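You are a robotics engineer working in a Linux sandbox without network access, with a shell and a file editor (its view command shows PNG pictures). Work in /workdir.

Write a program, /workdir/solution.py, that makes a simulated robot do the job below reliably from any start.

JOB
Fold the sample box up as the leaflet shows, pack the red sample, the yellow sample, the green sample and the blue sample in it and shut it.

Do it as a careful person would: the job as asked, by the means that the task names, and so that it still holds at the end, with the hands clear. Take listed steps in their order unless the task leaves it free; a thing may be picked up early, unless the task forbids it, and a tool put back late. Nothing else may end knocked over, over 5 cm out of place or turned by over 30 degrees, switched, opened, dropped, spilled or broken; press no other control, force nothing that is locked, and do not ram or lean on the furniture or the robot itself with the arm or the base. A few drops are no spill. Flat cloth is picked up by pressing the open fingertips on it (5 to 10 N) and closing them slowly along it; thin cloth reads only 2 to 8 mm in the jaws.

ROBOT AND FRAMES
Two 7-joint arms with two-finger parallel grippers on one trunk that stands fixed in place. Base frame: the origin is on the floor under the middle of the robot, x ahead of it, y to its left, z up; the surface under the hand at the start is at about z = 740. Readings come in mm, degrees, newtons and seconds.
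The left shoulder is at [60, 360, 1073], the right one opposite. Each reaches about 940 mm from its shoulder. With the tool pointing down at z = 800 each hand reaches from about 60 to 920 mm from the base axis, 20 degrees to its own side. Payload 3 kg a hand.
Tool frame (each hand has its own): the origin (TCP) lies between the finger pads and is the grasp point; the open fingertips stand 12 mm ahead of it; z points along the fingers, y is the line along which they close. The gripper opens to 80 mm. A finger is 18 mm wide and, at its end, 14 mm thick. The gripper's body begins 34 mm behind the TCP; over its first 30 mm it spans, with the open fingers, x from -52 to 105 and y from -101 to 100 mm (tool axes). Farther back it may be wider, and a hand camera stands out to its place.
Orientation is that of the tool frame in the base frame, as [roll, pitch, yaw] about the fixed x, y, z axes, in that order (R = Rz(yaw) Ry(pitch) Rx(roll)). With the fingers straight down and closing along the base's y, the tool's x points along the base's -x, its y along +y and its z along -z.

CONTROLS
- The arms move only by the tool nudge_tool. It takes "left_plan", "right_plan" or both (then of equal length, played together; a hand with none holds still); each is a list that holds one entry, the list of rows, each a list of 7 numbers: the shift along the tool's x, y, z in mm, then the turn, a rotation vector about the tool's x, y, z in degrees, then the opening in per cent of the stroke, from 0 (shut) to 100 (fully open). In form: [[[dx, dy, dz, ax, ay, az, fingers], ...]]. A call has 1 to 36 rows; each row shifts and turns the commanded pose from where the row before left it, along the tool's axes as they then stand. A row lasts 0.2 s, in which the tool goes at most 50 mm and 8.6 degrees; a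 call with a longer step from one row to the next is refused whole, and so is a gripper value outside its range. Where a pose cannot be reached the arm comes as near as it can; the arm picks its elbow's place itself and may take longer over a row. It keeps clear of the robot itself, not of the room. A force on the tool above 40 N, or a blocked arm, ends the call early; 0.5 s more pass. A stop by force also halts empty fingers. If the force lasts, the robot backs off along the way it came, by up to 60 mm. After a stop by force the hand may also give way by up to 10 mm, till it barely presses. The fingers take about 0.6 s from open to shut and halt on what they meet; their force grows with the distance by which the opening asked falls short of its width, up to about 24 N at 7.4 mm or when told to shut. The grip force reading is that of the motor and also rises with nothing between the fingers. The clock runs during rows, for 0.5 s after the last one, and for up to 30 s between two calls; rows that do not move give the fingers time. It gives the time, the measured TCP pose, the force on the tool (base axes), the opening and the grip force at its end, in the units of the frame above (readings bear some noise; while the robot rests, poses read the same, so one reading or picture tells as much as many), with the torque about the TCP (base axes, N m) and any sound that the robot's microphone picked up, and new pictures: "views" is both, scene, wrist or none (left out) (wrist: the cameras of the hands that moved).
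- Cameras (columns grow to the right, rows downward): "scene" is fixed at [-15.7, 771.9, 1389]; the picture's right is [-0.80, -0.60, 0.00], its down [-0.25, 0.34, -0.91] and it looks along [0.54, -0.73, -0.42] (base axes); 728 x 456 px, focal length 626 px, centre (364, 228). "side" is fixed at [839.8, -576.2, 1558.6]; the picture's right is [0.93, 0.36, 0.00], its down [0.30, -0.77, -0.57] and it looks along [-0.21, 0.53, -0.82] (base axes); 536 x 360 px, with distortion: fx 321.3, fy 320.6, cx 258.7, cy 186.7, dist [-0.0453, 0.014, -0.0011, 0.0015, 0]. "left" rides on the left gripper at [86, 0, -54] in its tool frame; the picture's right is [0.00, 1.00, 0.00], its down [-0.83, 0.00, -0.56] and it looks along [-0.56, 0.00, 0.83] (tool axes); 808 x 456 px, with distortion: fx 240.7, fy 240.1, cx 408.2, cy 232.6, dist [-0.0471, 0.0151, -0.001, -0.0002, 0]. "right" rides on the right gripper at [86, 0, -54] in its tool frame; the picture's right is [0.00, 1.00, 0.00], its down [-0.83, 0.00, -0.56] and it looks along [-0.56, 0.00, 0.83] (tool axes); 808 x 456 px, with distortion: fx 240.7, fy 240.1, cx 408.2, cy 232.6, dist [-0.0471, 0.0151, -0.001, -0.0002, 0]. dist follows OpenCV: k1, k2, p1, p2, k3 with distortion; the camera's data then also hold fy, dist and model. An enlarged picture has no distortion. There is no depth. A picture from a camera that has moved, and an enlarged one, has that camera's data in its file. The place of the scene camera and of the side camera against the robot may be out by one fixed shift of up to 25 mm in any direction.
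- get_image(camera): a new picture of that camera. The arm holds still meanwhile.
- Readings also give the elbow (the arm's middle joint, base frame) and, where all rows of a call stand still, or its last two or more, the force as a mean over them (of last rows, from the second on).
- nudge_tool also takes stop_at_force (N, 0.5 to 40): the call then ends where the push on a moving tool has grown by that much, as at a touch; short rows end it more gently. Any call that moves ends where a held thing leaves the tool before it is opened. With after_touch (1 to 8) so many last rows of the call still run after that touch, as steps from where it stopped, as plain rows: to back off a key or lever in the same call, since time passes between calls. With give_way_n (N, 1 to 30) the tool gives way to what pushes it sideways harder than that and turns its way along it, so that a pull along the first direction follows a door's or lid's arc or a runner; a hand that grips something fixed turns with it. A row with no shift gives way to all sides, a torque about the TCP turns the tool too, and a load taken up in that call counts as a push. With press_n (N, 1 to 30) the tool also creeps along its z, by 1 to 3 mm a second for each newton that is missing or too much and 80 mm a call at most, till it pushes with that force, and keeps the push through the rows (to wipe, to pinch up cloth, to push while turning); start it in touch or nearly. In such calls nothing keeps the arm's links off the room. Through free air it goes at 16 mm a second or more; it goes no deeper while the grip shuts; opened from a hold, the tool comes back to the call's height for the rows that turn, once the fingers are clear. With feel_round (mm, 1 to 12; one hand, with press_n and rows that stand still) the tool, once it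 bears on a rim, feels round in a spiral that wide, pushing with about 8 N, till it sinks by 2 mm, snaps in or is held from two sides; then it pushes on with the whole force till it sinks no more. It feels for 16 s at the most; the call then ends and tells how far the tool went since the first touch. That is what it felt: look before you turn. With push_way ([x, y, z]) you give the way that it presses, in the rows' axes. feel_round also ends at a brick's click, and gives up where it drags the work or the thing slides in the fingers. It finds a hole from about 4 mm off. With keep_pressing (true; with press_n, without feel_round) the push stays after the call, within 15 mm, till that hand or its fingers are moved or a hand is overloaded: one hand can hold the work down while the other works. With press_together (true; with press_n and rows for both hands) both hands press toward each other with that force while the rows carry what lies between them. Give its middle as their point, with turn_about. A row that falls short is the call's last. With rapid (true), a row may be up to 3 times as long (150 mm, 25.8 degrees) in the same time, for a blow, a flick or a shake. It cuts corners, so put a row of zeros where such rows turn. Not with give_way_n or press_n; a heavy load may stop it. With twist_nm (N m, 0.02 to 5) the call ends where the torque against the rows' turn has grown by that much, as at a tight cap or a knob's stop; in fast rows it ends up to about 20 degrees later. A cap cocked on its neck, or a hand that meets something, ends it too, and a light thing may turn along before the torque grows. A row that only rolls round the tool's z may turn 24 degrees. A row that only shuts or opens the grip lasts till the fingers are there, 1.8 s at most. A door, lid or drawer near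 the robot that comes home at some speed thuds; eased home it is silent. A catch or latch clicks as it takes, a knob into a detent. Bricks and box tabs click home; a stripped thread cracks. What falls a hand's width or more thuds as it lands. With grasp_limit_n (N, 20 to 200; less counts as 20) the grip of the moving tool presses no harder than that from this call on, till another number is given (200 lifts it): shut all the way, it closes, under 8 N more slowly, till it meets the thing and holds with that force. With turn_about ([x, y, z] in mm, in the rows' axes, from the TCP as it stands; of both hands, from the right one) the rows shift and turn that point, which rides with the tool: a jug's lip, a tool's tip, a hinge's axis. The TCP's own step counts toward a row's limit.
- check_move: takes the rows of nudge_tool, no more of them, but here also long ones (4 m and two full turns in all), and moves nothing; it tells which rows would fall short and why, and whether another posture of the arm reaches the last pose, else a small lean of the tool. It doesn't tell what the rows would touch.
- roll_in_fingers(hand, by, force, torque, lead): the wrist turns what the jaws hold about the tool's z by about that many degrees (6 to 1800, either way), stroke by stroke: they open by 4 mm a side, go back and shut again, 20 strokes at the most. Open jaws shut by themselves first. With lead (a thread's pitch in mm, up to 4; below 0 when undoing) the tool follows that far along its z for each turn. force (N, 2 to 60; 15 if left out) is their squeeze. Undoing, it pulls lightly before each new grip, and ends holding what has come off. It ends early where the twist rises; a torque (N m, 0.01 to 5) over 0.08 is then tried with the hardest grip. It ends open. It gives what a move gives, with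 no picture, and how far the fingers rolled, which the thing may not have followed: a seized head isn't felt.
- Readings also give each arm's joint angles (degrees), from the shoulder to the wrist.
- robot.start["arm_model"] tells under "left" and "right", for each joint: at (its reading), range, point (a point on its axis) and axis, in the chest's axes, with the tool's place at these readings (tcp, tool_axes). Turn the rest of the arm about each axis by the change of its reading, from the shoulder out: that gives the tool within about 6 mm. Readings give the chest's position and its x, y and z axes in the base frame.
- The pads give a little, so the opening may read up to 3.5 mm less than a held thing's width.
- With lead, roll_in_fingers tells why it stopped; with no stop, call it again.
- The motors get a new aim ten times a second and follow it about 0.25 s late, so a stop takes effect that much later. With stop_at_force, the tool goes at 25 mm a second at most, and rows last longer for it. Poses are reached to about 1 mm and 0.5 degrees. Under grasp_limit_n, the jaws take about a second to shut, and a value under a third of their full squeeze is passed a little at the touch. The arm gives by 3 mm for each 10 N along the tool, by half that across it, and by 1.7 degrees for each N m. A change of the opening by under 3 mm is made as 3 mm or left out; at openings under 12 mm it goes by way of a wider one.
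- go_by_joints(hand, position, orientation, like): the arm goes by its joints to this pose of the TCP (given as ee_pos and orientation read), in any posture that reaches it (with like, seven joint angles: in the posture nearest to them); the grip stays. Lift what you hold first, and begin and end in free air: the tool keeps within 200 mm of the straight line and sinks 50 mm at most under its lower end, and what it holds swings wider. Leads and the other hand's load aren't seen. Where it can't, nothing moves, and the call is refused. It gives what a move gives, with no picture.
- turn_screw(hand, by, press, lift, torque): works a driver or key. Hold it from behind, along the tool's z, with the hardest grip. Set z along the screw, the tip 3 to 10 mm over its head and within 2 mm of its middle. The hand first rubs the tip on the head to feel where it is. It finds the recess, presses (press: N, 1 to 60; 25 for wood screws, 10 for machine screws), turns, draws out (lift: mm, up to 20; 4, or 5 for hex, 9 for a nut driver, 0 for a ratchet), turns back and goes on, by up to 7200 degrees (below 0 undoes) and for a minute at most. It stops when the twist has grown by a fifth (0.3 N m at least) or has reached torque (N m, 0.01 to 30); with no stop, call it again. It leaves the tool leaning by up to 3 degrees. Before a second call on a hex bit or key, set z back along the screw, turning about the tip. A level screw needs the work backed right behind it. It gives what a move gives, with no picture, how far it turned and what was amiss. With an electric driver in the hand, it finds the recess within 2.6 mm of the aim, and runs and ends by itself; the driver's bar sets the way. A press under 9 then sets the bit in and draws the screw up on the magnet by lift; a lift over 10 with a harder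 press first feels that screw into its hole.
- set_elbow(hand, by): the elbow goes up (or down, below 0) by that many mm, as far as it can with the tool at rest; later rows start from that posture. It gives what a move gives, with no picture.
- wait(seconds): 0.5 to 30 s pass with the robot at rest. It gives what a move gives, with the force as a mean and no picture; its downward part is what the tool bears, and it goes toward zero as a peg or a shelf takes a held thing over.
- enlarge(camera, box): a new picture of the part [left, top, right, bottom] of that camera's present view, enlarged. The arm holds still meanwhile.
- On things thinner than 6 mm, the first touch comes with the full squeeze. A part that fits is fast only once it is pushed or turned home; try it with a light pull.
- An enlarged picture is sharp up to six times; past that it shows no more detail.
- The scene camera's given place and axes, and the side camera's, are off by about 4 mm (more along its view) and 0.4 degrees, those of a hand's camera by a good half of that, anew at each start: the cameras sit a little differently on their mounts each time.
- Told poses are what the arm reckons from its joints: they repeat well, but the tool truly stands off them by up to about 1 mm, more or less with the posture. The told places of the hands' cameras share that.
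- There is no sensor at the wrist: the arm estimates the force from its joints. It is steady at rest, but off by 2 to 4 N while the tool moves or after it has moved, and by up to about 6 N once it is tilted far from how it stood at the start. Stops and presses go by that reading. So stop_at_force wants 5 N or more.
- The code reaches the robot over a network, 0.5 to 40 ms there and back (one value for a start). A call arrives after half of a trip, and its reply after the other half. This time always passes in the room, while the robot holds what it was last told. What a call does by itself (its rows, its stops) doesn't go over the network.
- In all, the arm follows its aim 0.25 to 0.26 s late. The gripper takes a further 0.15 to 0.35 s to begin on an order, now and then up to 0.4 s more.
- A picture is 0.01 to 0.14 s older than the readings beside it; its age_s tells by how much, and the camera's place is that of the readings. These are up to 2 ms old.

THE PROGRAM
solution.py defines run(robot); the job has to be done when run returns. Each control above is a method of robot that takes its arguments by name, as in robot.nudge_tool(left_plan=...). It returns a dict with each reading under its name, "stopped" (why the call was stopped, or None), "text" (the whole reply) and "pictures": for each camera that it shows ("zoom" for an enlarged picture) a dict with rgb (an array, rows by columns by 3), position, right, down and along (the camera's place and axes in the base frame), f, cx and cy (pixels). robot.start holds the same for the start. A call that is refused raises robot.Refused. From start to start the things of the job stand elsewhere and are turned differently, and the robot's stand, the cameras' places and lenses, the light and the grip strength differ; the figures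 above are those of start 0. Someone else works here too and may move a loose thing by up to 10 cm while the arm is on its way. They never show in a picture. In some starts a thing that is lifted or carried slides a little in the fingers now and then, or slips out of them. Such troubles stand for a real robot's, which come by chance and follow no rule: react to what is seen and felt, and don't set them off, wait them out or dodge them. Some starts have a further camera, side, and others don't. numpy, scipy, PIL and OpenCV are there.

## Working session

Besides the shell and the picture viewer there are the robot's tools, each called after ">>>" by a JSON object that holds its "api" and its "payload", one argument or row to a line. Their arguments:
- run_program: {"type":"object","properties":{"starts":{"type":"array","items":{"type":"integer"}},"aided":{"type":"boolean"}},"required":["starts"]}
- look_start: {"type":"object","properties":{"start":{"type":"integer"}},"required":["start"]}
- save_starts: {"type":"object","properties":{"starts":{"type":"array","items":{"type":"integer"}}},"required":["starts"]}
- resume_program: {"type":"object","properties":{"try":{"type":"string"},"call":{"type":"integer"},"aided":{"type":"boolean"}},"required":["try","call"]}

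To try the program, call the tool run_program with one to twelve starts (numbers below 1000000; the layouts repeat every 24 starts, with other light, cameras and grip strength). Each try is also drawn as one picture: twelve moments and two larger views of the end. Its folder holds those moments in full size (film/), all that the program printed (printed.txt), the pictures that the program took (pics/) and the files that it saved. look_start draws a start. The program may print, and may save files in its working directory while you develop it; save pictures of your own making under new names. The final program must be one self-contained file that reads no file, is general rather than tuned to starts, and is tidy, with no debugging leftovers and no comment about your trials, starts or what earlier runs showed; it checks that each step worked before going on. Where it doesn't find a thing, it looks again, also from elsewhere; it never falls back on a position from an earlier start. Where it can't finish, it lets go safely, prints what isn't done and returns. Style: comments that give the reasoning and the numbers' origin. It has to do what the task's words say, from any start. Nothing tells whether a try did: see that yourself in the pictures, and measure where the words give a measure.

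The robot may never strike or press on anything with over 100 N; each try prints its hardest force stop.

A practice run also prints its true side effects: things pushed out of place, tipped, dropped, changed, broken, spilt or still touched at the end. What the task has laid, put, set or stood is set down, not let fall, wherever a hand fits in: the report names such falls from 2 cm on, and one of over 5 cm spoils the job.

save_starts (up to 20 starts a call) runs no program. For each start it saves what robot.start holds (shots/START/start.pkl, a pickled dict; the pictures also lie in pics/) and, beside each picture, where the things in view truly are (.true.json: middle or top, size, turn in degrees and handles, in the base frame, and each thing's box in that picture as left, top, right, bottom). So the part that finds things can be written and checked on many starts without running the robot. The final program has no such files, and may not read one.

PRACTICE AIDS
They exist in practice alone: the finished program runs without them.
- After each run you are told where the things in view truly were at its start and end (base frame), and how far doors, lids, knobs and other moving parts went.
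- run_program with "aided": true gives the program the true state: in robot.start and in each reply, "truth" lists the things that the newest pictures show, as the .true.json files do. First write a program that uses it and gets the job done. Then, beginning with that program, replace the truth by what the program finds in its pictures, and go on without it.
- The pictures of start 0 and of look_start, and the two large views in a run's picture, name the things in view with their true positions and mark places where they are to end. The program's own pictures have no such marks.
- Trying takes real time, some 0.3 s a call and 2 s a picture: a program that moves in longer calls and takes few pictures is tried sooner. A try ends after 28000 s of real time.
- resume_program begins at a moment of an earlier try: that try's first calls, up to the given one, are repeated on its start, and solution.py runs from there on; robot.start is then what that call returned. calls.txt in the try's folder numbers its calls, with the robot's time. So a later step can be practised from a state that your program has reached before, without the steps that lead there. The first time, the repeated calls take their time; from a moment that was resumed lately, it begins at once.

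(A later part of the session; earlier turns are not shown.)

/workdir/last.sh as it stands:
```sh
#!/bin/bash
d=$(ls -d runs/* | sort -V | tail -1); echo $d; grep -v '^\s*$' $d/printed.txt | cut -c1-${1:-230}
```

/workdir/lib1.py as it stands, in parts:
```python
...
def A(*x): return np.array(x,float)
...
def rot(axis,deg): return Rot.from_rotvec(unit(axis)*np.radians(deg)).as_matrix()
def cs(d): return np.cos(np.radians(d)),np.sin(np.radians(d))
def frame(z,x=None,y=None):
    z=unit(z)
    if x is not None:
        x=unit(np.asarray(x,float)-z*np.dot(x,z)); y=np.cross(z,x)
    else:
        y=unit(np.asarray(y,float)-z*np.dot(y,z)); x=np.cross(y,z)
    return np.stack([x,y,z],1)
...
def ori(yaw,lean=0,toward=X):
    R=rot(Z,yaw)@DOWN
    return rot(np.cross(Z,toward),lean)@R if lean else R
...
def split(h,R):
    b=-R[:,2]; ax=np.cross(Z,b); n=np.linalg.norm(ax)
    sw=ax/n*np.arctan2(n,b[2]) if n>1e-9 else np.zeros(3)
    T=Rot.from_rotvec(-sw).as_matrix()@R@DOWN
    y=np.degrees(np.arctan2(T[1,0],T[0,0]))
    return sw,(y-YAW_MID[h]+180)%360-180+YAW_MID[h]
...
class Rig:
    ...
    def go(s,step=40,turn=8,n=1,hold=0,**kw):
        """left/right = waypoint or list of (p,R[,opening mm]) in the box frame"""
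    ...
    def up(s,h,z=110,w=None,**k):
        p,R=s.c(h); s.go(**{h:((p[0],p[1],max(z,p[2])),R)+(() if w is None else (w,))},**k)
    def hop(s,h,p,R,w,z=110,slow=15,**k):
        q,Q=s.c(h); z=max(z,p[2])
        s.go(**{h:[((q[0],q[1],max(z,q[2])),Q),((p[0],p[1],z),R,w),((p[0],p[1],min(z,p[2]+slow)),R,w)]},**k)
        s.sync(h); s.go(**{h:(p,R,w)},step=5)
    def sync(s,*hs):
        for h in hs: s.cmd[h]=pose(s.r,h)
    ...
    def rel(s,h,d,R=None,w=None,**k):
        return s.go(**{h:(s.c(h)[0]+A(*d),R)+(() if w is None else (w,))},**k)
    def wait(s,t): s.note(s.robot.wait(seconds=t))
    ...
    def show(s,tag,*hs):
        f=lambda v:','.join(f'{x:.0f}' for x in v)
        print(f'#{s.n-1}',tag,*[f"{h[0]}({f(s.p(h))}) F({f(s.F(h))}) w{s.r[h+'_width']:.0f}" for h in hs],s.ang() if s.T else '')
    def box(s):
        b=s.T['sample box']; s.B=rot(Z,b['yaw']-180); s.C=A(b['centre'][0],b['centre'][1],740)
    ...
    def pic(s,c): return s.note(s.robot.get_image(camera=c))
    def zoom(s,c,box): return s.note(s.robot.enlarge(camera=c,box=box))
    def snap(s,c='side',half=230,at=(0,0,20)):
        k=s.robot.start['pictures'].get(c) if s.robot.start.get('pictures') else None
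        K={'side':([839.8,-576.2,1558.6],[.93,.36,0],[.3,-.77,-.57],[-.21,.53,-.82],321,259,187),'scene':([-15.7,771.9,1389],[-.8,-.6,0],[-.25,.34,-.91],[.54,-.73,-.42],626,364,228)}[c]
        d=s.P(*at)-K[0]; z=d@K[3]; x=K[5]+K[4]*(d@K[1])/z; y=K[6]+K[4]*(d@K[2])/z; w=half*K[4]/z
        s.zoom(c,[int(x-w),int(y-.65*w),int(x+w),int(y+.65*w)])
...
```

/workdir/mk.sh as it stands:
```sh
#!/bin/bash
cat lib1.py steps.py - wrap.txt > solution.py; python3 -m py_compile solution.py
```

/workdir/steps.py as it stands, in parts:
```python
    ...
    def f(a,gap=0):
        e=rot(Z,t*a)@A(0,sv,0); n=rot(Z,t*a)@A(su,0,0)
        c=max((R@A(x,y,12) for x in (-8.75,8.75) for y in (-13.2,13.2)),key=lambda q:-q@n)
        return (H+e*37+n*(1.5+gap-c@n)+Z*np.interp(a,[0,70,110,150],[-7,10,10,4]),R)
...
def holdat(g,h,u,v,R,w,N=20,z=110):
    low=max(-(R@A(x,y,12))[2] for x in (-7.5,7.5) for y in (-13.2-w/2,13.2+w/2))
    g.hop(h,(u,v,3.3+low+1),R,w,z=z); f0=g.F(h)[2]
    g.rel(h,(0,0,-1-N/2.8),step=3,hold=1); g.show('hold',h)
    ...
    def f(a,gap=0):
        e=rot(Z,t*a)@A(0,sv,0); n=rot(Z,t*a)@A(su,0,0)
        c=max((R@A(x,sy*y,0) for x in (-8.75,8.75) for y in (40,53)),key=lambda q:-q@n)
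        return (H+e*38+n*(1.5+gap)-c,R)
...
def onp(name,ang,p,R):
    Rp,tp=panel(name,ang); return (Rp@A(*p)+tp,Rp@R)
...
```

```bash
cd /workdir; ./last.sh 2500
```

```text
runs/047_start0
[-19.6, -17.7, 23.8, 166.1, 13.2, 30.8, -96.0] [47.9, -319.9, 1397.0] [401.4, -354.7, 902.0]
90 24 0 right hand would fall short: row 3, 4, 5 (row 3: joint 5 at its end (1 is at the shoulder); short by 12.0 mm and 6.0 degrees; another posture of the arm reaches the last pose)
90 24 25 right hand would fall short: row 3, 4 (row 3: joint 5 at its end (1 is at the shoulder); short by 6.0 mm and 2.0 degrees; another posture of the arm reaches the last pose)
90 60 0 right hand would fall short: row 3, 4, 5 (row 3: joint 5 at its end (1 is at the shoulder); short by 13.0 mm and 7.0 degrees; another posture of the arm reaches the last pose)
90 60 25 right hand would fall short: row 3, 4 (row 3: joint 5 at its end (1 is at the shoulder); short by 6.0 mm and 2.0 degrees; another posture of the arm reaches the last pose)
70 24 0 right hand would fall short: row 4, 5, 6 (row 4: joint 5, 7 at its end (1 is at the shoulder); short by 10.0 mm and 5.0 degrees; another posture of the arm reaches the last pose)
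70 24 25 right hand would fall short: row 4 (row 4: joint 5, 7 at its end (1 is at the shoulder); short by 30.0 mm and 11.0 degrees; another posture of the arm reaches the last pose)
70 60 0 right hand would fall short: row 4, 5, 6 (row 4: joint 5, 7 at its end (1 is at the shoulder); short by 12.0 mm and 6.0 degrees; another posture of the arm reaches the last pose)
70 60 25 right hand would fall short: row 4 (row 4: joint 5, 7 at its end (1 is at the shoulder); short by 26.0 mm and 11.0 degrees; another posture of the arm reaches the last pose)
50 24 0 right hand would fall short: row 7 (row 7: joint 2, 6 at its end (1 is at the shoulder); short by 11.0 mm and 6.0 degrees; another posture of the arm reaches the last pose)
50 24 25 every row is in reach
50 60 0 right hand would fall short: row 7 (row 7: joint 2 at its end (1 is at the shoulder); short by 24.0 mm and 14.0 degrees; another posture of the arm reaches the last pose)
50 60 25 every row is in reach
30 24 0 right hand would fall short: row 8 (row 8: joint 2, 7 at its end (1 is at the shoulder); short by 11.0 mm and 6.0 degrees; another posture of the arm reaches the last pose)
30 24 25 every row is in reach
30 60 0 right hand would fall short: row 8 (row 8: joint 2, 7 at its end (1 is at the shoulder); short by 8.0 mm and 5.0 degrees; another posture of the arm reaches the last pose)
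30 60 25 every row is in reach
{"left": {"at": [12.57, -0.98, 4.6, 120.8, 0.09, 60.17, 17.14], "range": [[-164.0, 164.0], [-99.0, 99.0], [-164.0, 164.0], [6.0, 174.0], [-164.0, 164.0], [-33.0, 179.0], [-209.0, 119.0]], "point": [[60.0, 360.0, 0.0], [60.0, 360.0, 0.0], [54.7, 361.2, 316.0], [133.5, 336.8, 317.4], [491.1, 226.5, 197.9], [491.1, 226.5, 197.9], [575.2, 200.6, 91.0]], "axis": [[0.0, 0.0, -1.0], [0.2176, 0.976, 0.0], [0.0167, -0.0037, -0.9999], [0.2952, 0.9554, 0.0014], [-0.8291, 0.2554, 0.4974], [0.2944, 0.9557, 0.0], [-0.0001, 0.0, 1.0]], "slides": [false, false, false, false, false, false, false], "tcp": [575.2, 200.6, -9.0], "tool_axes": [[-1.0, -0.0002, 0.0], [-0.0002, 1.0, 0.0], [0.0001, 0.0, -1.0]]}, "right": {"at": [5.12, 6.37, 4.87, 123.45, -0.7, 50.21, 10.42], "range": [[-164.0, 164.0], [-99.0, 99.0], [-164.0, 164.0], [6.0, 174.0], [-164.0, 164.0], [-33.0, 179.0], [-209.0, 119.0]], "point": [[60.0, -360.0, 0.0], [60.0, -360.0, 0.0], [94.9, -356.9, 314.1], [175.7, -342.6, 304.9], [518.0, -280.7, 122.6], [518.0, -280.7, 122.6], [604.5, -264.8, 15.6]], "axis": [[0.0, 0.0, 1.0], [-0.0893, 0.996, 0.0], [0.1105, 0.0099, 0.9938], [-0.173, 0.9849, 0.0094], [0.7558, 0.1389, -0.64], [-0.1807, 0.9835, 0.0], [0.0, 0.0, -1.0]], "slides": [false, false, false, false, false, false, false], "tcp": [604.5, -264.8, -84.4], "tool_axes": [[-1.0, 0.0001, 0.0], [0.0001, 1.0, 0.0], [0.0, 0.0, -1.0]]}}
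```

```bash
cd /workdir
cat >> steps.py <<'E'
FOLD={'NW':(A(-87.5,-216,0),-X,-Y),'FWG':(A(87.5,-216,0),X,-Y),'FL':(A(0,-249.7,0),-Y,-X)}
def grip(n,be,a,p,ga,w,r=24,lid=0,dn=0):
    """outer finger's tip corner on the outer face of panel n (at angle a), pads at pitch p, cone ga"""
    H,o,e=FOLD[n]; c,s=cs(a); K=H+r*(c*o+s*Z)-1.5*(c*Z-s*o)+dn*Z
    c,s=cs(p); d=c*o+s*Z; m=c*Z-s*o; cg,sg=cs(ga)
    b=cg*e+sg*d; x=sg*e-cg*d
    return onp('LID',{'BW':be,'LID':lid},K+12*b-(8.75 if n!='FL' else 0)*x+m*max(w,3)/2,frame(-b,x=x))+(w,)
def lin(f,a,b,n): return [f(*(np.array(a,float)+(np.array(b,float)-a)*k/n)) for k in range(1,n+1)]
def wide(q,w): return (q[0],q[1],w)
def raise_bw(g):
    V=dict(views='wrist'); f=lambda be,a:grip('NW',be,a,a,50,0,r=14)
    p,R,_=f(0,30); b=-R[:,2]
    g.go(right=(p+45*b+100*Z,R,60)); g.show('above','right'); print(g.r['right_joint angles'])
    g.go(right=(p+45*b,R,60),step=20); g.sync('right')
    g.go(right=(p,R,60),step=10,**V); g.show('in','right'); print(g.r['right_joint angles'])
    g.go(right=(None,None,0),hold=4,**V); g.show('shut','right')
    g.go(right=lin(f,(0,30),(30,20),6),step=12,**V); g.show('30','right')
    g.go(right=lin(f,(30,20),(90,10),10),step=12,**V); g.show('90','right'); print(g.r['right_joint angles'])
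    g.wait(8); g.snap()
    g.go(right=lin(f,(90,10),(55,10),6),step=12,**V); g.show('55','right')
    g.go(right=(None,None,70),hold=4,**V); g.show('open','right')
    g.rel('right',-60*g.c('right')[1][:,2],step=15,**V); g.show('out','right')
E
./mk.sh <<'E'
def run(robot):
    g=Rig(robot); V=dict(views='wrist'); g.g['left']=80; g.g['right']=40
    g.only=('BW','LID','NW','FWG','FL','NBE','FBE')
    g.rel('left',g.B.T@A(-50,0,0),step=8,**V); g.show('slid','left')
    g.up('left',60,**V); g.box()
    holdat(g,'left',0,20,ori(-90),80,N=34,z=60)
    raise_bw(g)
E
```

```text
(no output)
```

>>> {"api": "resume_program", "payload": {
  "try": "runs/046_start0",
  "call": 167,
  "aided": true
}}

```text
start 0: the program ran to its end; ended at 383 s after 7 calls; force stops 0; side effects: sample box is still touched; picture: runs/048_start0/film.png
truly, at the start (base frame, mm): sample box middle [660.0, -165.0, 741.0], turned 176.0 degrees; red sample middle [561.0, 61.0, 755.0], turned 115.0 degrees; sample box inside top [660.0, -167.0, 743.0], turned 176.0 degrees; yellow sample middle [805.0, 85.0, 755.0], turned 39.0 degrees; green sample middle [733.0, 71.0, 755.0], turned -105.0 degrees; blue sample middle [659.0, 139.0, 755.0], turned -146.0 degrees; sample box back wall middle [653.0, -260.0, 741.0], turned to -0.0 degrees (shut 90.0, open 0.0); sample box right back ear middle [540.0, -251.0, 741.0], turned to 0.0 degrees (shut 90.0, open 0.0); sample box lid middle [647.0, -348.0, 741.0], turned to 0.0 degrees (shut 90.0, open 0.0); sample box right lid wing middle [543.0, -344.0, 741.0], turned to 0.0 degrees (shut 90.0, open 0.0); sample box right side middle [546.0, -158.0, 741.0], turned to 0.0 degrees (shut 90.0, open 0.0); sample box left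 back ear middle [767.0, -267.0, 741.0], turned to 0.0 degrees (shut 90.0, open 0.0); sample box lid flap middle [641.0, -433.0, 741.0], turned to 0.0 degrees (shut 90.0, open 0.0); sample box left lid wing middle [751.0, -358.0, 741.0], turned to 0.0 degrees (shut 90.0, open 0.0); sample box left side middle [774.0, -173.0, 741.0], turned to 0.0 degrees (shut 90.0, open 0.0); sample box front wall middle [667.0, -71.0, 741.0], turned to -0.0 degrees (shut 90.0, open 0.0)
truly, at the end (base frame, mm): sample box middle [580.0, -167.0, 741.0], turned -180.0 degrees; red sample middle [561.0, 61.0, 755.0], turned 115.0 degrees; sample box inside top [580.0, -168.0, 743.0], turned -180.0 degrees; yellow sample middle [805.0, 85.0, 755.0], turned 39.0 degrees; green sample middle [733.0, 71.0, 755.0], turned -105.0 degrees; blue sample middle [662.0, 144.0, 755.0], turned -147.0 degrees; sample box inner wall middle [580.0, -102.0, 765.0], turned to 92.3 degrees (shut 90.0, open 0.0); sample box front wall middle [580.0, -95.0, 764.0], turned to 89.4 degrees (shut 90.0, open 0.0); sample box wall top middle [580.0, -98.0, 787.0], turned to 86.7 degrees (shut 90.0, open 0.0); sample box right side middle [489.0, -167.0, 764.0], turned to 90.5 degrees (shut 90.0, open 0.0); sample box left side middle [672.0, -166.0, 764.0], turned to 89.9 degrees (shut 90.0, open 0.0); sample box right back ear middle [514.0, -239.0, 764.0], turned to 81.0 degrees (shut 90.0, open 0.0); sample box left back ear middle [647.0, -238.0, 764.0], turned to 82.0 degrees (shut 90.0, open 0.0); sample box back wall middle [581.0, -261.0, 741.0], turned to -0.0 degrees (shut 90.0, open 0.0); sample box right lid wing middle [477.0, -353.0, 742.0], turned to 0.1 degrees (shut 90.0, open 0.0); sample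 box lid middle [581.0, -350.0, 742.0], turned to -0.0 degrees (shut 90.0, open 0.0)
truly, parts that move: sample box back wall turns from 90 (shut) to 0 (open) degrees: -0 at the start, -0 to -0 on the way, -0 at the end; sample box right back ear turns from 90 (shut) to 0 (open) degrees: 0 at the start, 0 to 81.1 on the way, 81 at the end; sample box lid turns from 90 (shut) to 0 (open) degrees: 0 at the start, 0 to 0 on the way, -0 at the end; sample box right lid wing turns from 90 (shut) to 0 (open) degrees: 0 at the start, 0 to 0.1 on the way, 0.1 at the end; sample box right side turns from 90 (shut) to 0 (open) degrees: 0 at the start, 0 to 90.5 on the way, 90.5 at the end; sample box left back ear turns from 90 (shut) to 0 (open) degrees: 0 at the start, 0 to 82.1 on the way, 82 at the end; sample box lid flap turns from 90 (shut) to 0 (open) degrees: 0 at the start, 0 to 0 on the way, 0 at the end; sample box left lid wing turns from 90 (shut) to 0 (open) degrees: 0 at the start, 0 to 0 on the way, 0 at the end
```

```bash
cd /workdir; ./last.sh 300
```

```text
runs/048_start0
#1 slid l(-46,18,15) F(4,2,11) w79 NBE81 FBE82 |580,-166,0 y-180 t0
#5 hold l(2,19,15) F(-6,6,21) w79 NBE81 FBE82 |580,-167,0 y-180 t0
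#6 STOP r(-154,-227,144) F(0,-1,-2) w60 NBE81 FBE82 |580,-167,0 y-180 t0
ABORT stopped in row 10 (right hand): the arm was blocked (arm near the robot's body); the commanded pose is now the measured one
```

```bash
cd /workdir; ls runs/048_start0/film runs/048_start0/pics; python3 -c "
from PIL import Image
import glob
f=sorted(glob.glob('runs/048_start0/film/*'))[-1]; a=Image.open(f); print(a.size); b=Image.open('start0/pics/000_scene.png')
W=Image.new('RGB',(a.size[0]+b.size[0],max(a.size[1],b.size[1]))); W.paste(a,(0,0)); W.paste(b,(a.size[0],0)); W.save('v/t.png')"
```

```text
runs/048_start0/film:
00_370s.png
01_370s.png
02_370s.png
03_370s.png
04_370s.png
05_370s.png
06_383s.png
07_383s.png
08_383s.png
09_383s.png
10_383s.png
11_383s.png

runs/048_start0/pics:
217_left.json
217_left.png
218_left.json
218_left.png
223_zoom.json
223_zoom.png
(640, 400)
```

View /workdir/runs/048_start0/film.png

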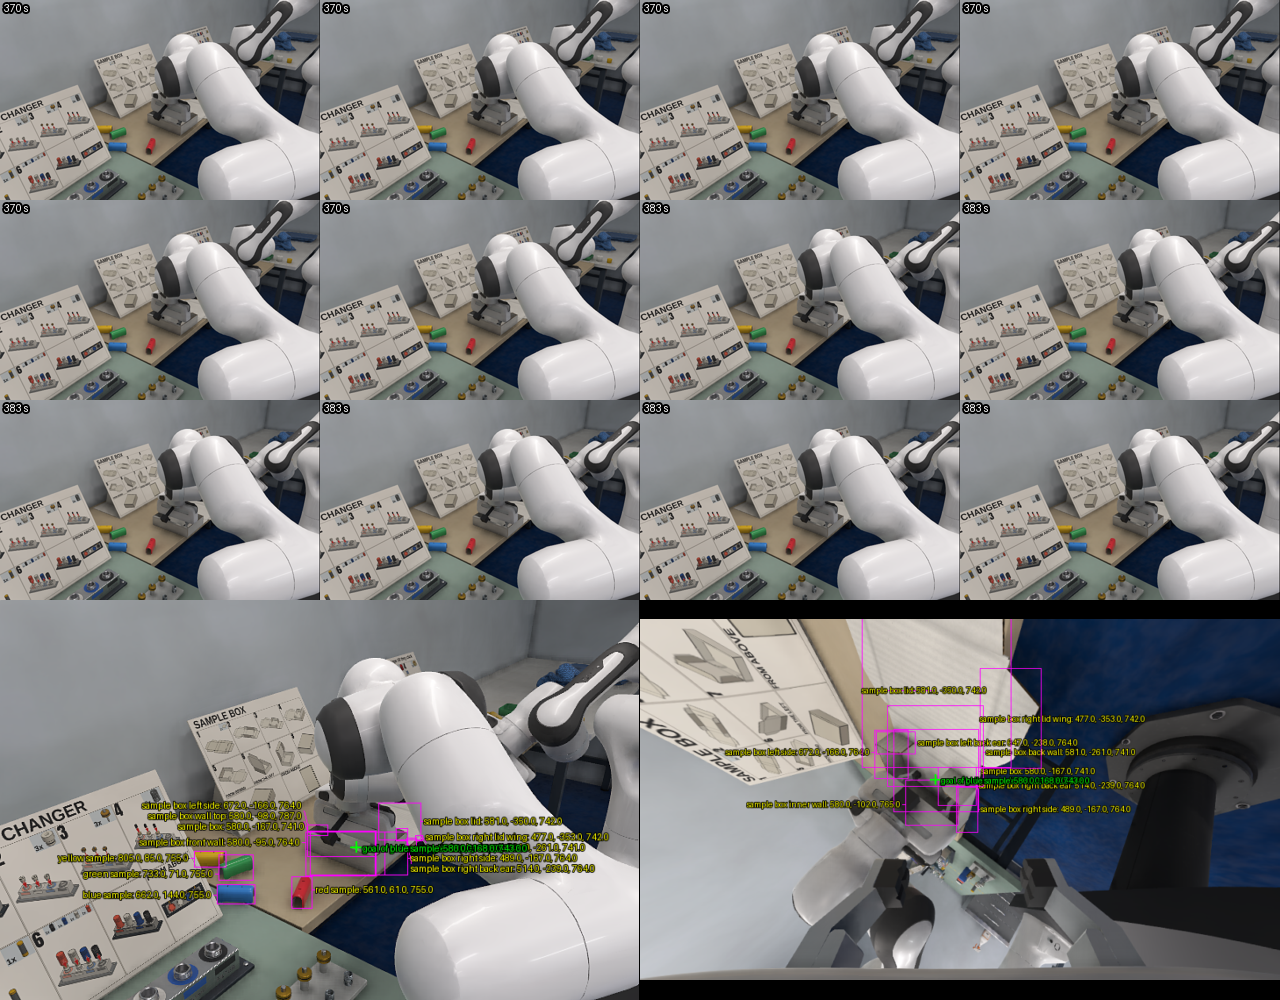

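```bash
cd /workdir; cat >> steps.py <<'E'
def grip(n,be,a,p,ga,w,r=24,lid=0,dn=0,cam=1,de=0):
    H,o,e=FOLD[n]; c,s=cs(a); K=H+r*(c*o+s*Z)-1.5*(c*Z-s*o)+dn*Z+de*e
    c,s=cs(p); d=c*o+s*Z; m=c*Z-s*o; cg,sg=cs(ga)
    b=cg*e+sg*d; x=sg*e-cg*d
    return onp('LID',{'BW':be,'LID':lid},K+12*b-(8.75 if n!='FL' else 0)*x+m*max(w,3)/2,frame(-b,x=cam*x))+(w,)
def J(g,h='right'): print('   J',g.r[h+'_joint angles'])
def raise_bw(g):
    V=dict(views='wrist'); f=lambda be,a:grip('NW',be,a,a,40,0,r=14,cam=-1,de=-20)
    p,R,_=f(0,40); b=-R[:,2]
    g.go(right=(p+A(0,-30,110),ori(-30),60)); g.show('above','right'); J(g)
    g.go(right=(p+50*b+20*Z,R,60),step=20); g.sync('right'); J(g)
    g.go(right=(p,R,60),step=10,**V); g.show('in','right'); J(g)
    g.go(right=(None,None,0),hold=4,**V); g.show('shut','right')
    g.go(right=lin(f,(0,40),(30,20),6),step=12,**V); g.show('30','right'); J(g)
    g.go(right=lin(f,(30,20),(90,10),10),step=12,**V); g.show('90','right'); J(g)
    g.wait(8); g.snap()
    g.go(right=lin(f,(90,10),(55,10),6),step=12,**V); g.show('55','right')
    g.go(right=(None,None,70),hold=4,**V); g.show('open','right')
    g.rel('right',(-45,0,20),step=15,**V); g.show('out','right')
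E
./mk.sh <<'E'
def run(robot):
    g=Rig(robot); V=dict(views='wrist'); g.g['left']=80; g.g['right']=40
    g.only=('BW','LID','NW','FWG','FL','NBE','FBE')
    g.rel('left',(0,0,-6),step=3)
    g.rel('left',g.B.T@A(-55,0,0),step=5,**V); g.show('slid','left')
    g.up('left',60,**V); g.box()
    holdat(g,'left',0,20,ori(-90),80,N=34,z=60)
    raise_bw(g)
E
```

```text
(no output)
```

>>> {"api": "resume_program", "payload": {
  "try": "runs/046_start0",
  "call": 167,
  "aided": true
}}

```text
start 0: the program ran to its end; ended at 399 s after 13 calls; force stops 0; side effects: sample box is still touched; sample box right dust is still touched; picture: runs/049_start0/film.png
truly, at the start (base frame, mm): sample box middle [660.0, -165.0, 741.0], turned 176.0 degrees; red sample middle [561.0, 61.0, 755.0], turned 115.0 degrees; sample box inside top [660.0, -167.0, 743.0], turned 176.0 degrees; yellow sample middle [805.0, 85.0, 755.0], turned 39.0 degrees; green sample middle [733.0, 71.0, 755.0], turned -105.0 degrees; blue sample middle [659.0, 139.0, 755.0], turned -146.0 degrees; sample box back wall middle [653.0, -260.0, 741.0], turned to -0.0 degrees (shut 90.0, open 0.0); sample box right back ear middle [540.0, -251.0, 741.0], turned to 0.0 degrees (shut 90.0, open 0.0); sample box lid middle [647.0, -348.0, 741.0], turned to 0.0 degrees (shut 90.0, open 0.0); sample box right lid wing middle [543.0, -344.0, 741.0], turned to 0.0 degrees (shut 90.0, open 0.0); sample box right side middle [546.0, -158.0, 741.0], turned to 0.0 degrees (shut 90.0, open 0.0); sample box left back ear middle [767.0, -267.0, 741.0], turned to 0.0 degrees (shut 90.0, open 0.0); sample box lid flap middle [641.0, -433.0, 741.0], turned to 0.0 degrees (shut 90.0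, open 0.0); sample box left lid wing middle [751.0, -358.0, 741.0], turned to 0.0 degrees (shut 90.0, open 0.0); sample box left side middle [774.0, -173.0, 741.0], turned to 0.0 degrees (shut 90.0, open 0.0); sample box front wall middle [667.0, -71.0, 741.0], turned to -0.0 degrees (shut 90.0, open 0.0)
truly, at the end (base frame, mm): sample box middle [569.0, -168.0, 741.0], turned 179.0 degrees; red sample middle [561.0, 61.0, 755.0], turned 115.0 degrees; sample box inside top [569.0, -170.0, 743.0], turned 179.0 degrees; yellow sample middle [805.0, 85.0, 755.0], turned 39.0 degrees; green sample middle [733.0, 71.0, 755.0], turned -105.0 degrees; blue sample middle [662.0, 144.0, 755.0], turned -147.0 degrees; sample box right lid wing middle [465.0, -269.0, 852.0], turned to 13.0 degrees (shut 90.0, open 0.0); sample box inner wall middle [570.0, -103.0, 765.0], turned to 92.3 degrees (shut 90.0, open 0.0); sample box front wall middle [570.0, -96.0, 764.0], turned to 89.4 degrees (shut 90.0, open 0.0); sample box wall top middle [570.0, -99.0, 787.0], turned to 86.7 degrees (shut 90.0, open 0.0); sample box right side middle [477.0, -167.0, 764.0], turned to 88.9 degrees (shut 90.0, open 0.0); sample box left side middle [661.0, -169.0, 764.0], turned to 89.1 degrees (shut 90.0, open 0.0); sample box back wall middle [568.0, -247.0, 763.0], turned to 70.2 degrees (shut 90.0, open 0.0); sample box right back ear middle [502.0, -236.0, 764.0], turned to 87.9 degrees (shut 90.0, open 0.0); sample box left back ear middle [635.0, -238.0, 764.0], turned to 87.9 degrees (shut 90.0, open 0.0); sample box lid middle [568.0, -273.0, 848.0], turned to 4.4 degrees (shut 90.0, open 0.0)
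truly, parts that move: sample box back wall turns from 90 (shut) to 0 (open) degrees: -0 at the start, -0 to 70.2 on the way, 70.2 at the end; sample box right back ear turns from 90 (shut) to 0 (open) degrees: 0 at the start, 0 to 87.9 on the way, 87.9 at the end; sample box lid turns from 90 (shut) to 0 (open) degrees: 0 at the start, 0 to 5 on the way, 4.4 at the end; sample box right lid wing turns from 90 (shut) to 0 (open) degrees: 0 at the start, 0 to 38.9 on the way, 13 at the end; sample box right side turns from 90 (shut) to 0 (open) degrees: 0 at the start, 0 to 90.5 on the way, 88.9 at the end; sample box left back ear turns from 90 (shut) to 0 (open) degrees: 0 at the start, 0 to 87.9 on the way, 87.9 at the end; sample box lid flap turns from 90 (shut) to 0 (open) degrees: 0 at the start, 0 to 0 on the way, 0 at the end; sample box left lid wing turns from 90 (shut) to 0 (open) degrees: 0 at the start, 0 to 0 on the way, 0 at the end
```

```bash
cd /workdir; ./last.sh 300
```

```text
runs/049_start0
#2 slid l(-49,17,15) F(8,4,18) w79 NBE81 FBE82 |570,-167,0 y180 t0
#6 hold l(0,19,15) F(-4,7,21) w79 NBE81 FBE82 |568,-167,0 y180 t0
#7 above r(-109,-230,130) F(1,-0,-1) w60 NBE81 FBE82 |568,-167,0 y180 t0
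   J [-40.3, -1.4, 35.5, 156.4, 2.5, 24.9, 23.1]
   J [-63.1, 25.6, 30.7, 150.9, 82.3, 53.7, -48.3]
#9 in r(-109,-200,19) F(1,-1,-0) w60 NBE81 FBE82 |568,-167,0 y180 t0
   J [-57.4, 36.5, 31.5, 145.5, 89.6, 47.6, -54.8]
#10 shut r(-108,-200,20) F(3,-3,2) w3 NBE81 FBE82 NW39 |569,-168,0 y180 t0
#11 30 r(-114,-179,73) F(2,-3,-4) w3 NBE82 FBE82 BW26 LID5 NW20 |569,-168,0 y180 t0
   J [-51.6, 16.2, 39.5, 156.1, 120.0, 40.1, -91.4]
  TXT ['right hand out of reach, approached as far as the arm can: row 15 (row 15: the arm would meet the other arm; short by 3.0 mm and 2.0 degrees)']
ABORT off right 37 16
```

```bash
cd /workdir; ls runs/049_start0/pics; cat runs/049_start0/calls.txt | tail -15; python3 -c "
from PIL import Image
import glob
a=Image.open(sorted(glob.glob('runs/049_start0/film/*'))[-1]); b=Image.open(sorted(glob.glob('runs/049_start0/pics/*zoom.png'))[-1])
W=Image.new('RGB',(a.size[0]+b.size[0],max(a.size[1],b.size[1]))); W.paste(a,(0,0)); W.paste(b,(a.size[0],0)); W.save('v/t.png')"
```

```text
218_left.json
218_left.png
219_left.json
219_left.png
225_right.json
225_right.png
226_right.json
226_right.png
228_right.json
228_right.png
229_right.json
229_right.png
230_zoom.json
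230_zoom.png
166 370.4 s nudge_tool
167 371.8 s nudge_tool
168 372.7 s nudge_tool
169 375.4 s nudge_tool
170 376.4 s nudge_tool
171 377.5 s nudge_tool
172 378.4 s nudge_tool
173 380.2 s nudge_tool
174 383.7 s nudge_tool
175 386.8 s nudge_tool
176 388.8 s nudge_tool
177 391.3 s nudge_tool
178 393.1 s nudge_tool
179 399.2 s nudge_tool
180 399.2 s enlarge
```

View /workdir/v/t.png

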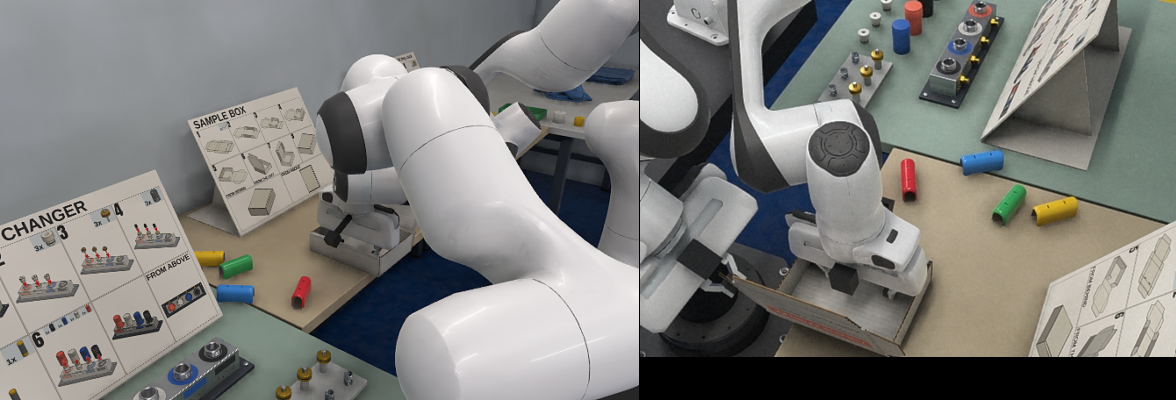

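```bash
cd /workdir
cat >> steps.py <<'E'
def holdat(g,h,u,v,R,w,N=20,z=110,top=3.3):
    c=min((R@A(x,0,12) for x in (-7.5,7.5)),key=lambda q:q[2]) if abs(R[2,0])>.02 else R@A(0,0,12)
    g.hop(h,A(u,v,top+1)-c,R,w,z=z)
    g.rel(h,(0,0,-1-N/2.8),step=3,hold=1); g.show('hold',h)
def wingfold(g,n,be,p0=0,ga=30,top=165,hold=8):
    V=dict(views='wrist'); H='right'; s=1 if n=='FWG' else -1
    f=lambda be,a,ga:grip(n,be,a,a,ga,0)
    p,R,_=f(be,p0,ga); b=-R[:,2]
    g.up(H,260); g.go(right=(A(p[0]+s*45,p[1]-30,260),ori(split(H,R)[1]),70))
    g.go(right=(p+A(s*35,0,0)+25*b,R,70),step=20); g.sync(H); J(g)
    g.go(right=(p,R,70),step=10,**V); g.show('in',H)
    g.go(right=(None,None,0),hold=4,**V); g.show('shut',H); J(g)
    g.go(right=lin(f,(be,p0,ga),(55,45,ga),6),step=12,**V); g.show('45',H)
    g.go(right=lin(f,(55,45,ga),(55,92,ga),6),step=12,**V); g.show('92',H); J(g)
    k=lambda be,a,ga,w,r:grip(n,be,a,90,ga,w,r)
    g.go(right=k(55,95,ga,25,24),hold=3,**V); g.show('opened',H)
    g.go(right=lin(k,(55,95,ga,25,24),(25,100,55,25,24),5),step=12,**V); g.show('25',H)
    g.go(right=lin(k,(25,100,55,25,24),(0,105,80,25,24),5),step=12,**V); g.show('down',H); J(g)
    g.go(right=lin(k,(0,105,80,25,24),(0,135,80,25,25),4),step=5,**V); g.show('135',H)
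    g.go(right=lin(k,(0,135,80,25,25),(0,top,80,25,26),4),step=5,**V); g.show('top',H)
    g.wait(hold)
    g.go(right=lin(k,(0,top,80,25,26),(0,80,80,25,26),6),step=8,**V); g.show('back',H)
    g.go(right=(None,None,60),hold=2); g.up(H,130,**V); g.show('off',H)
E
./mk.sh <<'E'
def run(robot):
    g=Rig(robot); V=dict(views='wrist'); g.g['left']=80; g.g['right']=40
    g.only=('BW','LID','NW','FWG','FL')
    g.up('left',100,**V); g.box()
    holdat(g,'left',0,68.5,ori(-90,15,Y),80,N=25,z=100,top=48.5)
    raise_bw(g)
    holdat(g,'left',0,20,ori(-90),80,N=34,z=100); g.pic('right'); g.box(); g.show('',)
    wingfold(g,'FWG',50)
E
```

```text
(no output)
```

>>> {"api": "resume_program", "payload": {
  "try": "runs/049_start0",
  "call": 170,
  "aided": true
}}

```text
start 0: the program ran to its end; ended at 423 s after 21 calls; force stops 0; side effects: sample box is still touched; picture: runs/050_start0/film.png
truly, at the start (base frame, mm): sample box middle [660.0, -165.0, 741.0], turned 176.0 degrees; red sample middle [561.0, 61.0, 755.0], turned 115.0 degrees; sample box inside top [660.0, -167.0, 743.0], turned 176.0 degrees; yellow sample middle [805.0, 85.0, 755.0], turned 39.0 degrees; green sample middle [733.0, 71.0, 755.0], turned -105.0 degrees; blue sample middle [659.0, 139.0, 755.0], turned -146.0 degrees; sample box back wall middle [653.0, -260.0, 741.0], turned to -0.0 degrees (shut 90.0, open 0.0); sample box right back ear middle [540.0, -251.0, 741.0], turned to 0.0 degrees (shut 90.0, open 0.0); sample box lid middle [647.0, -348.0, 741.0], turned to 0.0 degrees (shut 90.0, open 0.0); sample box right lid wing middle [543.0, -344.0, 741.0], turned to 0.0 degrees (shut 90.0, open 0.0); sample box right side middle [546.0, -158.0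, 741.0], turned to 0.0 degrees (shut 90.0, open 0.0); sample box left back ear middle [767.0, -267.0, 741.0], turned to 0.0 degrees (shut 90.0, open 0.0); sample box lid flap middle [641.0, -433.0, 741.0], turned to 0.0 degrees (shut 90.0, open 0.0); sample box left lid wing middle [751.0, -358.0, 741.0], turned to 0.0 degrees (shut 90.0, open 0.0); sample box left side middle [774.0, -173.0, 741.0], turned to 0.0 degrees (shut 90.0, open 0.0); sample box front wall middle [667.0, -71.0, 741.0], turned to -0.0 degrees (shut 90.0, open 0.0)
truly, at the end (base frame, mm): sample box middle [570.0, -167.0, 741.0], turned 180.0 degrees; red sample middle [561.0, 61.0, 755.0], turned 115.0 degrees; sample box inside top [570.0, -169.0, 743.0], turned 180.0 degrees; yellow sample middle [805.0, 85.0, 755.0], turned 39.0 degrees; green sample middle [733.0, 71.0, 755.0], turned -105.0 degrees; blue sample middle [662.0, 144.0, 755.0], turned -147.0 degrees; sample box inner wall middle [570.0, -103.0, 765.0], turned to 92.2 degrees (shut 90.0, open 0.0); sample box front wall middle [570.0, -96.0, 764.0], turned to 89.3 degrees (shut 90.0, open 0.0); sample box wall top middle [570.0, -99.0, 787.0], turned to 86.9 degrees (shut 90.0, open 0.0); sample box right side middle [478.0, -167.0, 764.0], turned to 89.1 degrees (shut 90.0, open 0.0); sample box left side middle [662.0, -168.0, 764.0], turned to 89.1 degrees (shut 90.0, open 0.0); sample box back wall middle [569.0, -256.0, 756.0], turned to 41.4 degrees (shut 90.0, open 0.0); sample box right back ear middle [503.0, -238.0, 764.0], turned to 85.0 degrees (shut 90.0, open 0.0); sample box left back ear middle [636.0, -238.0, 764.0], turned to 85.0 degrees (shut 90.0, open 0.0); sample box right lid wing middle [466.0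, -322.0, 820.0], turned to 12.6 degrees (shut 90.0, open 0.0); sample box lid middle [569.0, -323.0, 816.0], turned to 0.3 degrees (shut 90.0, open 0.0)
truly, parts that move: sample box back wall turns from 90 (shut) to 0 (open) degrees: -0 at the start, -0.2 to 86 on the way, 41.4 at the end; sample box right back ear turns from 90 (shut) to 0 (open) degrees: 0 at the start, 0 to 89.2 on the way, 85 at the end; sample box lid turns from 90 (shut) to 0 (open) degrees: 0 at the start, 0 to 10.9 on the way, 0.3 at the end; sample box right lid wing turns from 90 (shut) to 0 (open) degrees: 0 at the start, 0 to 37.5 on the way, 12.6 at the end; sample box right side turns from 90 (shut) to 0 (open) degrees: 0 at the start, 0 to 90.5 on the way, 89.1 at the end; sample box left back ear turns from 90 (shut) to 0 (open) degrees: 0 at the start, 0 to 86.4 on the way, 85 at the end; sample box lid flap turns from 90 (shut) to 0 (open) degrees: 0 at the start, 0 to 0 on the way, 0 at the end; sample box left lid wing turns from 90 (shut) to 0 (open) degrees: 0 at the start, 0 to 0 on the way, 0 at the end
```

```bash
cd /workdir; ./last.sh 300
```

```text
runs/050_start0
#4 hold l(1,64,62) F(-5,2,16) w80  |568,-166,0 y180 t0
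#5 above r(-110,-230,130) F(0,-1,-3) w60  |568,-166,0 y180 t0
   J [-40.4, -1.7, 35.8, 156.5, 2.1, 24.9, 23.5]
   J [-61.7, 25.1, 29.3, 151.0, 83.0, 54.6, -48.4]
#7 in r(-110,-200,19) F(1,0,-1) w60  |568,-166,0 y180 t0
   J [-57.0, 36.1, 31.3, 145.7, 90.2, 47.6, -55.2]
#8 shut r(-108,-200,21) F(4,-0,3) w3 NW38 |570,-166,1 y-180 t0
#9 30 r(-115,-180,74) F(-1,-5,-1) w3 LID11 NW20 |569,-167,3 y180 t2
   J [-51.2, 15.6, 39.1, 156.4, 119.9, 40.3, -91.4]
#10 90 r(-118,-68,129) F(-1,-4,0) w3 BW85 LID6 NW10 |569,-167,1 y179 t0
   J [114.3, 42.9, -69.9, 148.7, 142.4, 5.7, -75.0]
#13 55 r(-117,-142,109) F(-2,-2,-1) w3 LID2 NW10 |569,-167,0 y180 t0
#14 open r(-116,-141,108) F(-0,-1,-2) w70 NW13 |569,-167,0 y180 t0
#15 out r(-161,-141,129) F(-1,-2,-1) w70 BW42 NW13 |569,-167,0 y180 t0
#18 hold l(1,19,15) F(-6,6,20) w80 BW42 NW13 |569,-167,0 y180 t0
#19  BW42 NW13 |569,-167,0 y180 t0
  TXT ['right hand out of reach, approached as far as the arm can: row 4 (row 4: joint 1, 4 at its end (1 is at the shoulder); short by 32.0 mm and 0.0 degrees)']
ABORT off right 32 0
```

```bash
cd /workdir
cat >> steps.py <<'E'
def tilt_bw(g,ul=-20,ur=20):
    V=dict(views='wrist'); P=A(0,73,0)
    t=lambda a,w=0:(P+rot(X,-a)@(A(ul,68.5,40)-P),rot(X,-a)@ori(0),w)
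    g.hop('left',*t(0,40),z=100); g.go(left=t(0),hold=4,**V); g.show('pinched','left')
    g.go(left=lin(t,(0,),(15,),5),step=5,turn=3,**V); g.show('tilted','left')
    R=ori(0,40,-Y); c=rot(X,40)@Y
    def f(v,z,w=60): return (A(ur,v,z)-12*R[:,2]+c*w/2,R,w)
    arc=lambda be,r=195:f(-71.5-r*cs(be)[0],r*cs(be)[1])
    g.go(right=f(-300,170)); g.go(right=f(-290,75),step=20); g.sync('right'); J(g)
    g.go(right=f(-256,66),step=10,**V); g.show('under','right')
    g.go(right=lin(arc,(21,),(32,),3),step=10,**V); g.show('hooked','right')
    g.go(left=lin(t,(15,),(0,),5),step=5,turn=3,**V); g.show('flat','left')
    g.rel('left',(0,0,-3),step=3)
    g.go(right=lin(arc,(32,),(60,),5),step=15,**V); g.show('60','right')
    g.go(right=lin(arc,(60,),(90,),5),step=15,**V); g.show('90','right')
    g.go(right=lin(arc,(90,),(99,),2),step=10,**V); g.show('99','right'); J(g)
    g.wait(8); g.snap()
    g.go(right=lin(arc,(99,),(45,),8),step=15,**V); g.show('45','right')
    g.go(right=[arc(38),arc(38,245),arc(50,290)],step=15,**V); g.show('out','right')
    g.go(left=(None,None,50),hold=3); g.up('left',100)
def fold(g,n,be,p=45,ga=30,top=165,hold=8,b2=None):
    V=dict(views='wrist'); H='right'; b2=b2 or be
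    f=lambda be,a,ga:grip(n,be,a,a,ga,0)
    q=lambda dn:wide(grip(n,be,p,p,ga,0,dn=dn),80)
    P,R,_=q(60)
    g.up(H,230); g.go(right=(A(P[0],P[1],max(230,P[2])),R,80))
    g.go(right=q(60),step=20); g.sync(H); J(g)
    g.go(right=q(0),step=10,**V); g.show('in',H)
    g.go(right=(None,None,0),hold=4,**V); g.show('shut',H); J(g)
    g.go(right=lin(f,(be,p,ga),(b2,92,ga),6),step=12,**V); g.show('92',H); J(g)
    k=lambda be,a,ga,w,r:grip(n,be,a,90,ga,w,r); g9=90 if n=='FL' else 80
    g.go(right=k(b2,95,ga,25,24),hold=3,**V); g.show('opened',H)
    g.go(right=lin(k,(b2,95,ga,25,24),(0,105,g9,25,24),8),step=12,**V); g.show('down',H); J(g)
    g.go(right=lin(k,(0,105,g9,25,24),(0,135,g9,25,25),4),step=5,**V); g.show('135',H)
    g.go(right=lin(k,(0,135,g9,25,25),(0,top,g9,25,26),4),step=5,**V); g.show('top',H)
    g.wait(hold)
    g.go(right=lin(k,(0,top,g9,25,26),(0,90,g9,25,26),6),step=8,**V); g.show('back',H)
    g.go(right=wide(k(0,90,g9,25,26),60),hold=2); g.up(H,150,**V); g.show('off',H)
E
./mk.sh <<'E'
def run(robot):
    g=Rig(robot); V=dict(views='wrist'); g.g['left']=0; g.g['right']=80
    g.only=('BW','LID','NW','FWG','FL','FW')
    tilt_bw(g); g.pic('right'); g.box()
    holdat(g,'left',0,20,ori(-90),80,N=34,z=100); g.pic('right'); g.box(); g.show('',)
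    fold(g,'FWG',35,b2=45)
E
```

```text
(no output)
```

>>> {"api": "resume_program", "payload": {
  "try": "runs/046_start0",
  "call": 163,
  "aided": true
}}

```text
start 0: the program ran to its end; ended at 446 s after 38 calls; force stops 0; side effects: sample box is still touched; picture: runs/051_start0/film.png
truly, at the start (base frame, mm): sample box middle [660.0, -165.0, 741.0], turned 176.0 degrees; red sample middle [561.0, 61.0, 755.0], turned 115.0 degrees; sample box inside top [660.0, -167.0, 743.0], turned 176.0 degrees; yellow sample middle [805.0, 85.0, 755.0], turned 39.0 degrees; green sample middle [733.0, 71.0, 755.0], turned -105.0 degrees; blue sample middle [659.0, 139.0, 755.0], turned -146.0 degrees; sample box back wall middle [653.0, -260.0, 741.0], turned to -0.0 degrees (shut 90.0, open 0.0); sample box right back ear middle [540.0, -251.0, 741.0], turned to 0.0 degrees (shut 90.0, open 0.0); sample box lid middle [647.0, -348.0, 741.0], turned to 0.0 degrees (shut 90.0, open 0.0); sample box right lid wing middle [543.0, -344.0, 741.0], turned to 0.0 degrees (shut 90.0, open 0.0); sample box right side middle [546.0, -158.0, 741.0], turned to 0.0 degrees (shut 90.0, open 0.0); sample box left back ear middle [767.0, -267.0, 741.0], turned to 0.0 degrees (shut 90.0, open 0.0); sample box lid flap middle [641.0, -433.0, 741.0], turned to 0.0 degrees (shut 90.0, open 0.0); sample box left lid wing middle [751.0, -358.0, 741.0], turned to 0.0 degrees (shut 90.0, open 0.0); sample box left side middle [774.0, -173.0, 741.0], turned to 0.0 degrees (shut 90.0, open 0.0); sample box front wall middle [667.0, -71.0, 741.0], turned to -0.0 degrees (shut 90.0, open 0.0)
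truly, at the end (base frame, mm): sample box middle [607.0, -167.0, 741.0], turned 174.0 degrees; red sample middle [561.0, 61.0, 755.0], turned 115.0 degrees; sample box inside top [607.0, -169.0, 743.0], turned 174.0 degrees; yellow sample middle [805.0, 85.0, 755.0], turned 39.0 degrees; green sample middle [733.0, 71.0, 755.0], turned -105.0 degrees; blue sample middle [662.0, 144.0, 755.0], turned -147.0 degrees; sample box inner wall middle [614.0, -103.0, 765.0], turned to 92.9 degrees (shut 90.0, open 0.0); sample box front wall middle [615.0, -96.0, 764.0], turned to 89.4 degrees (shut 90.0, open 0.0); sample box wall top middle [614.0, -99.0, 787.0], turned to 86.2 degrees (shut 90.0, open 0.0); sample box right front ear middle [551.0, -93.0, 764.0], turned to 89.6 degrees (shut 90.0, open 0.0); sample box left side middle [699.0, -176.0, 764.0], turned to 89.2 degrees (shut 90.0, open 0.0); sample box right side middle [516.0, -158.0, 764.0], turned to 89.1 degrees (shut 90.0, open 0.0); sample box left back ear middle [667.0, -245.0, 764.0], turned to 82.2 degrees (shut 90.0, open 0.0); sample box back wall middle [598.0, -261.0, 744.0], turned to 5.9 degrees (shut 90.0, open 0.0); sample box right back ear middle [534.0, -232.0, 764.0], turned to 81.2 degrees (shut 90.0, open 0.0); sample box left lid wing middle [684.0, -358.0, 773.0], turned to 62.2 degrees (shut 90.0, open 0.0)
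truly, parts that move: sample box back wall turns from 90 (shut) to 0 (open) degrees: -0 at the start, -1 to 84.6 on the way, 5.9 at the end; sample box right back ear turns from 90 (shut) to 0 (open) degrees: 0 at the start, 0 to 88.1 on the way, 81.2 at the end; sample box lid turns from 90 (shut) to 0 (open) degrees: 0 at the start, -0.1 to 22.8 on the way, 4.1 at the end; sample box right lid wing turns from 90 (shut) to 0 (open) degrees: 0 at the start, 0 to 0.1 on the way, 0.1 at the end; sample box right side turns from 90 (shut) to 0 (open) degrees: 0 at the start, 0 to 90.5 on the way, 89.1 at the end; sample box left back ear turns from 90 (shut) to 0 (open) degrees: 0 at the start, 0 to 85.2 on the way, 82.2 at the end; sample box lid flap turns from 90 (shut) to 0 (open) degrees: 0 at the start, 0 to 1.9 on the way, 1.4 at the end; sample box left lid wing turns from 90 (shut) to 0 (open) degrees: 0 at the start, 0 to 106.7 on the way, 62.2 at the end
```

```bash
cd /workdir; ./last.sh 300
```

```text
runs/051_start0
#3 pinched l(-20,68,39) F(-1,1,1) w10 FW90 |611,-165,1 y178 t0
#4 tilted l(-20,78,39) F(0,1,-1) w10 FW89 BW-1 |611,-162,18 y179 t14
   J [-36.8, 31.9, 20.3, 114.3, 35.1, 53.6, -42.1]
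#7 under r(20,-241,95) F(2,-0,-0) w60 FW89 |611,-162,18 y179 t14
#8 hooked r(20,-222,131) F(1,1,-1) w60 FW90 LID5 |611,-162,19 y179 t15
#9 flat l(-20,69,40) F(1,1,-0) w10 FW90 LID15 FL2 |611,-166,4 y178 t3
#11 60 r(19,-154,197) F(1,-2,-2) w60 FW90 LID23 FL2 |611,-166,3 y178 t2
#12 90 r(19,-56,222) F(-0,-3,-1) w60 FW90 LID22 FL2 |611,-166,3 y178 t2
#13 99 r(19,-25,221) F(1,-3,0) w60 FW90 BW83 LID21 FL2 |611,-166,2 y178 t1
   J [-21.8, 17.1, 31.8, 120.9, 44.5, 46.1, -22.1]
#16 45 r(19,-194,166) F(-0,-2,-1) w60 FW90 LID8 FL2 |611,-165,0 y178 t0
#17 out r(20,-243,252) F(0,-1,-3) w60 FW90 BW42 FL2 |611,-165,0 y178 t0
#23 hold l(2,19,15) F(-4,7,20) w80 FW89 BW42 FL2 |611,-166,0 y178 t0
#24  FW89 BW42 FL2 |611,-166,0 y178 t0
   J [-22.8, 48.6, 26.0, 77.2, 11.7, 80.2, -58.6]
#28 in r(114,-180,110) F(0,0,-1) w80 FW89 BW42 |612,-166,0 y178 t0
#29 shut r(114,-179,108) F(1,1,-0) w3 FW89 BW35 FWG44 |613,-166,0 y179 t0
   J [-23.8, 53.3, 24.1, 75.8, 10.2, 78.1, -62.0]
#30 92 r(87,-152,134) F(6,-1,-2) w3 FW89 LID1 FL1 FWG92 |612,-168,0 y178 t0
   J [-26.6, 32.6, 29.3, 110.0, -1.1, 39.6, -90.6]
#31 opened r(75,-151,135) F(4,-1,1) w25 FW89 BW44 LID8 FL1 FWG84 |609,-169,0 y177 t0
#32 down r(70,-210,39) F(1,-3,1) w26 FW89 LID6 FL1 FWG89 |609,-169,0 y177 t0
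   J [-24.6, 40.6, 21.5, 110.9, -7.5, 31.8, -89.4]
#33 135 r(61,-212,35) F(6,-4,1) w27 FW89 LID6 FL1 FWG95 |608,-168,0 y175 t0
#34 top r(53,-212,25) F(9,-6,0) w27 FW89 FL1 FWG105 |607,-167,0 y174 t0
#36 back r(77,-209,41) F(-2,-2,-1) w25 FW89 LID4 FL1 FWG62 |607,-167,0 y174 t0
#38 off r(76,-209,150) F(0,-2,-1) w60 FW89 BW6 FWG62 |607,-167,0 y174 t0
```

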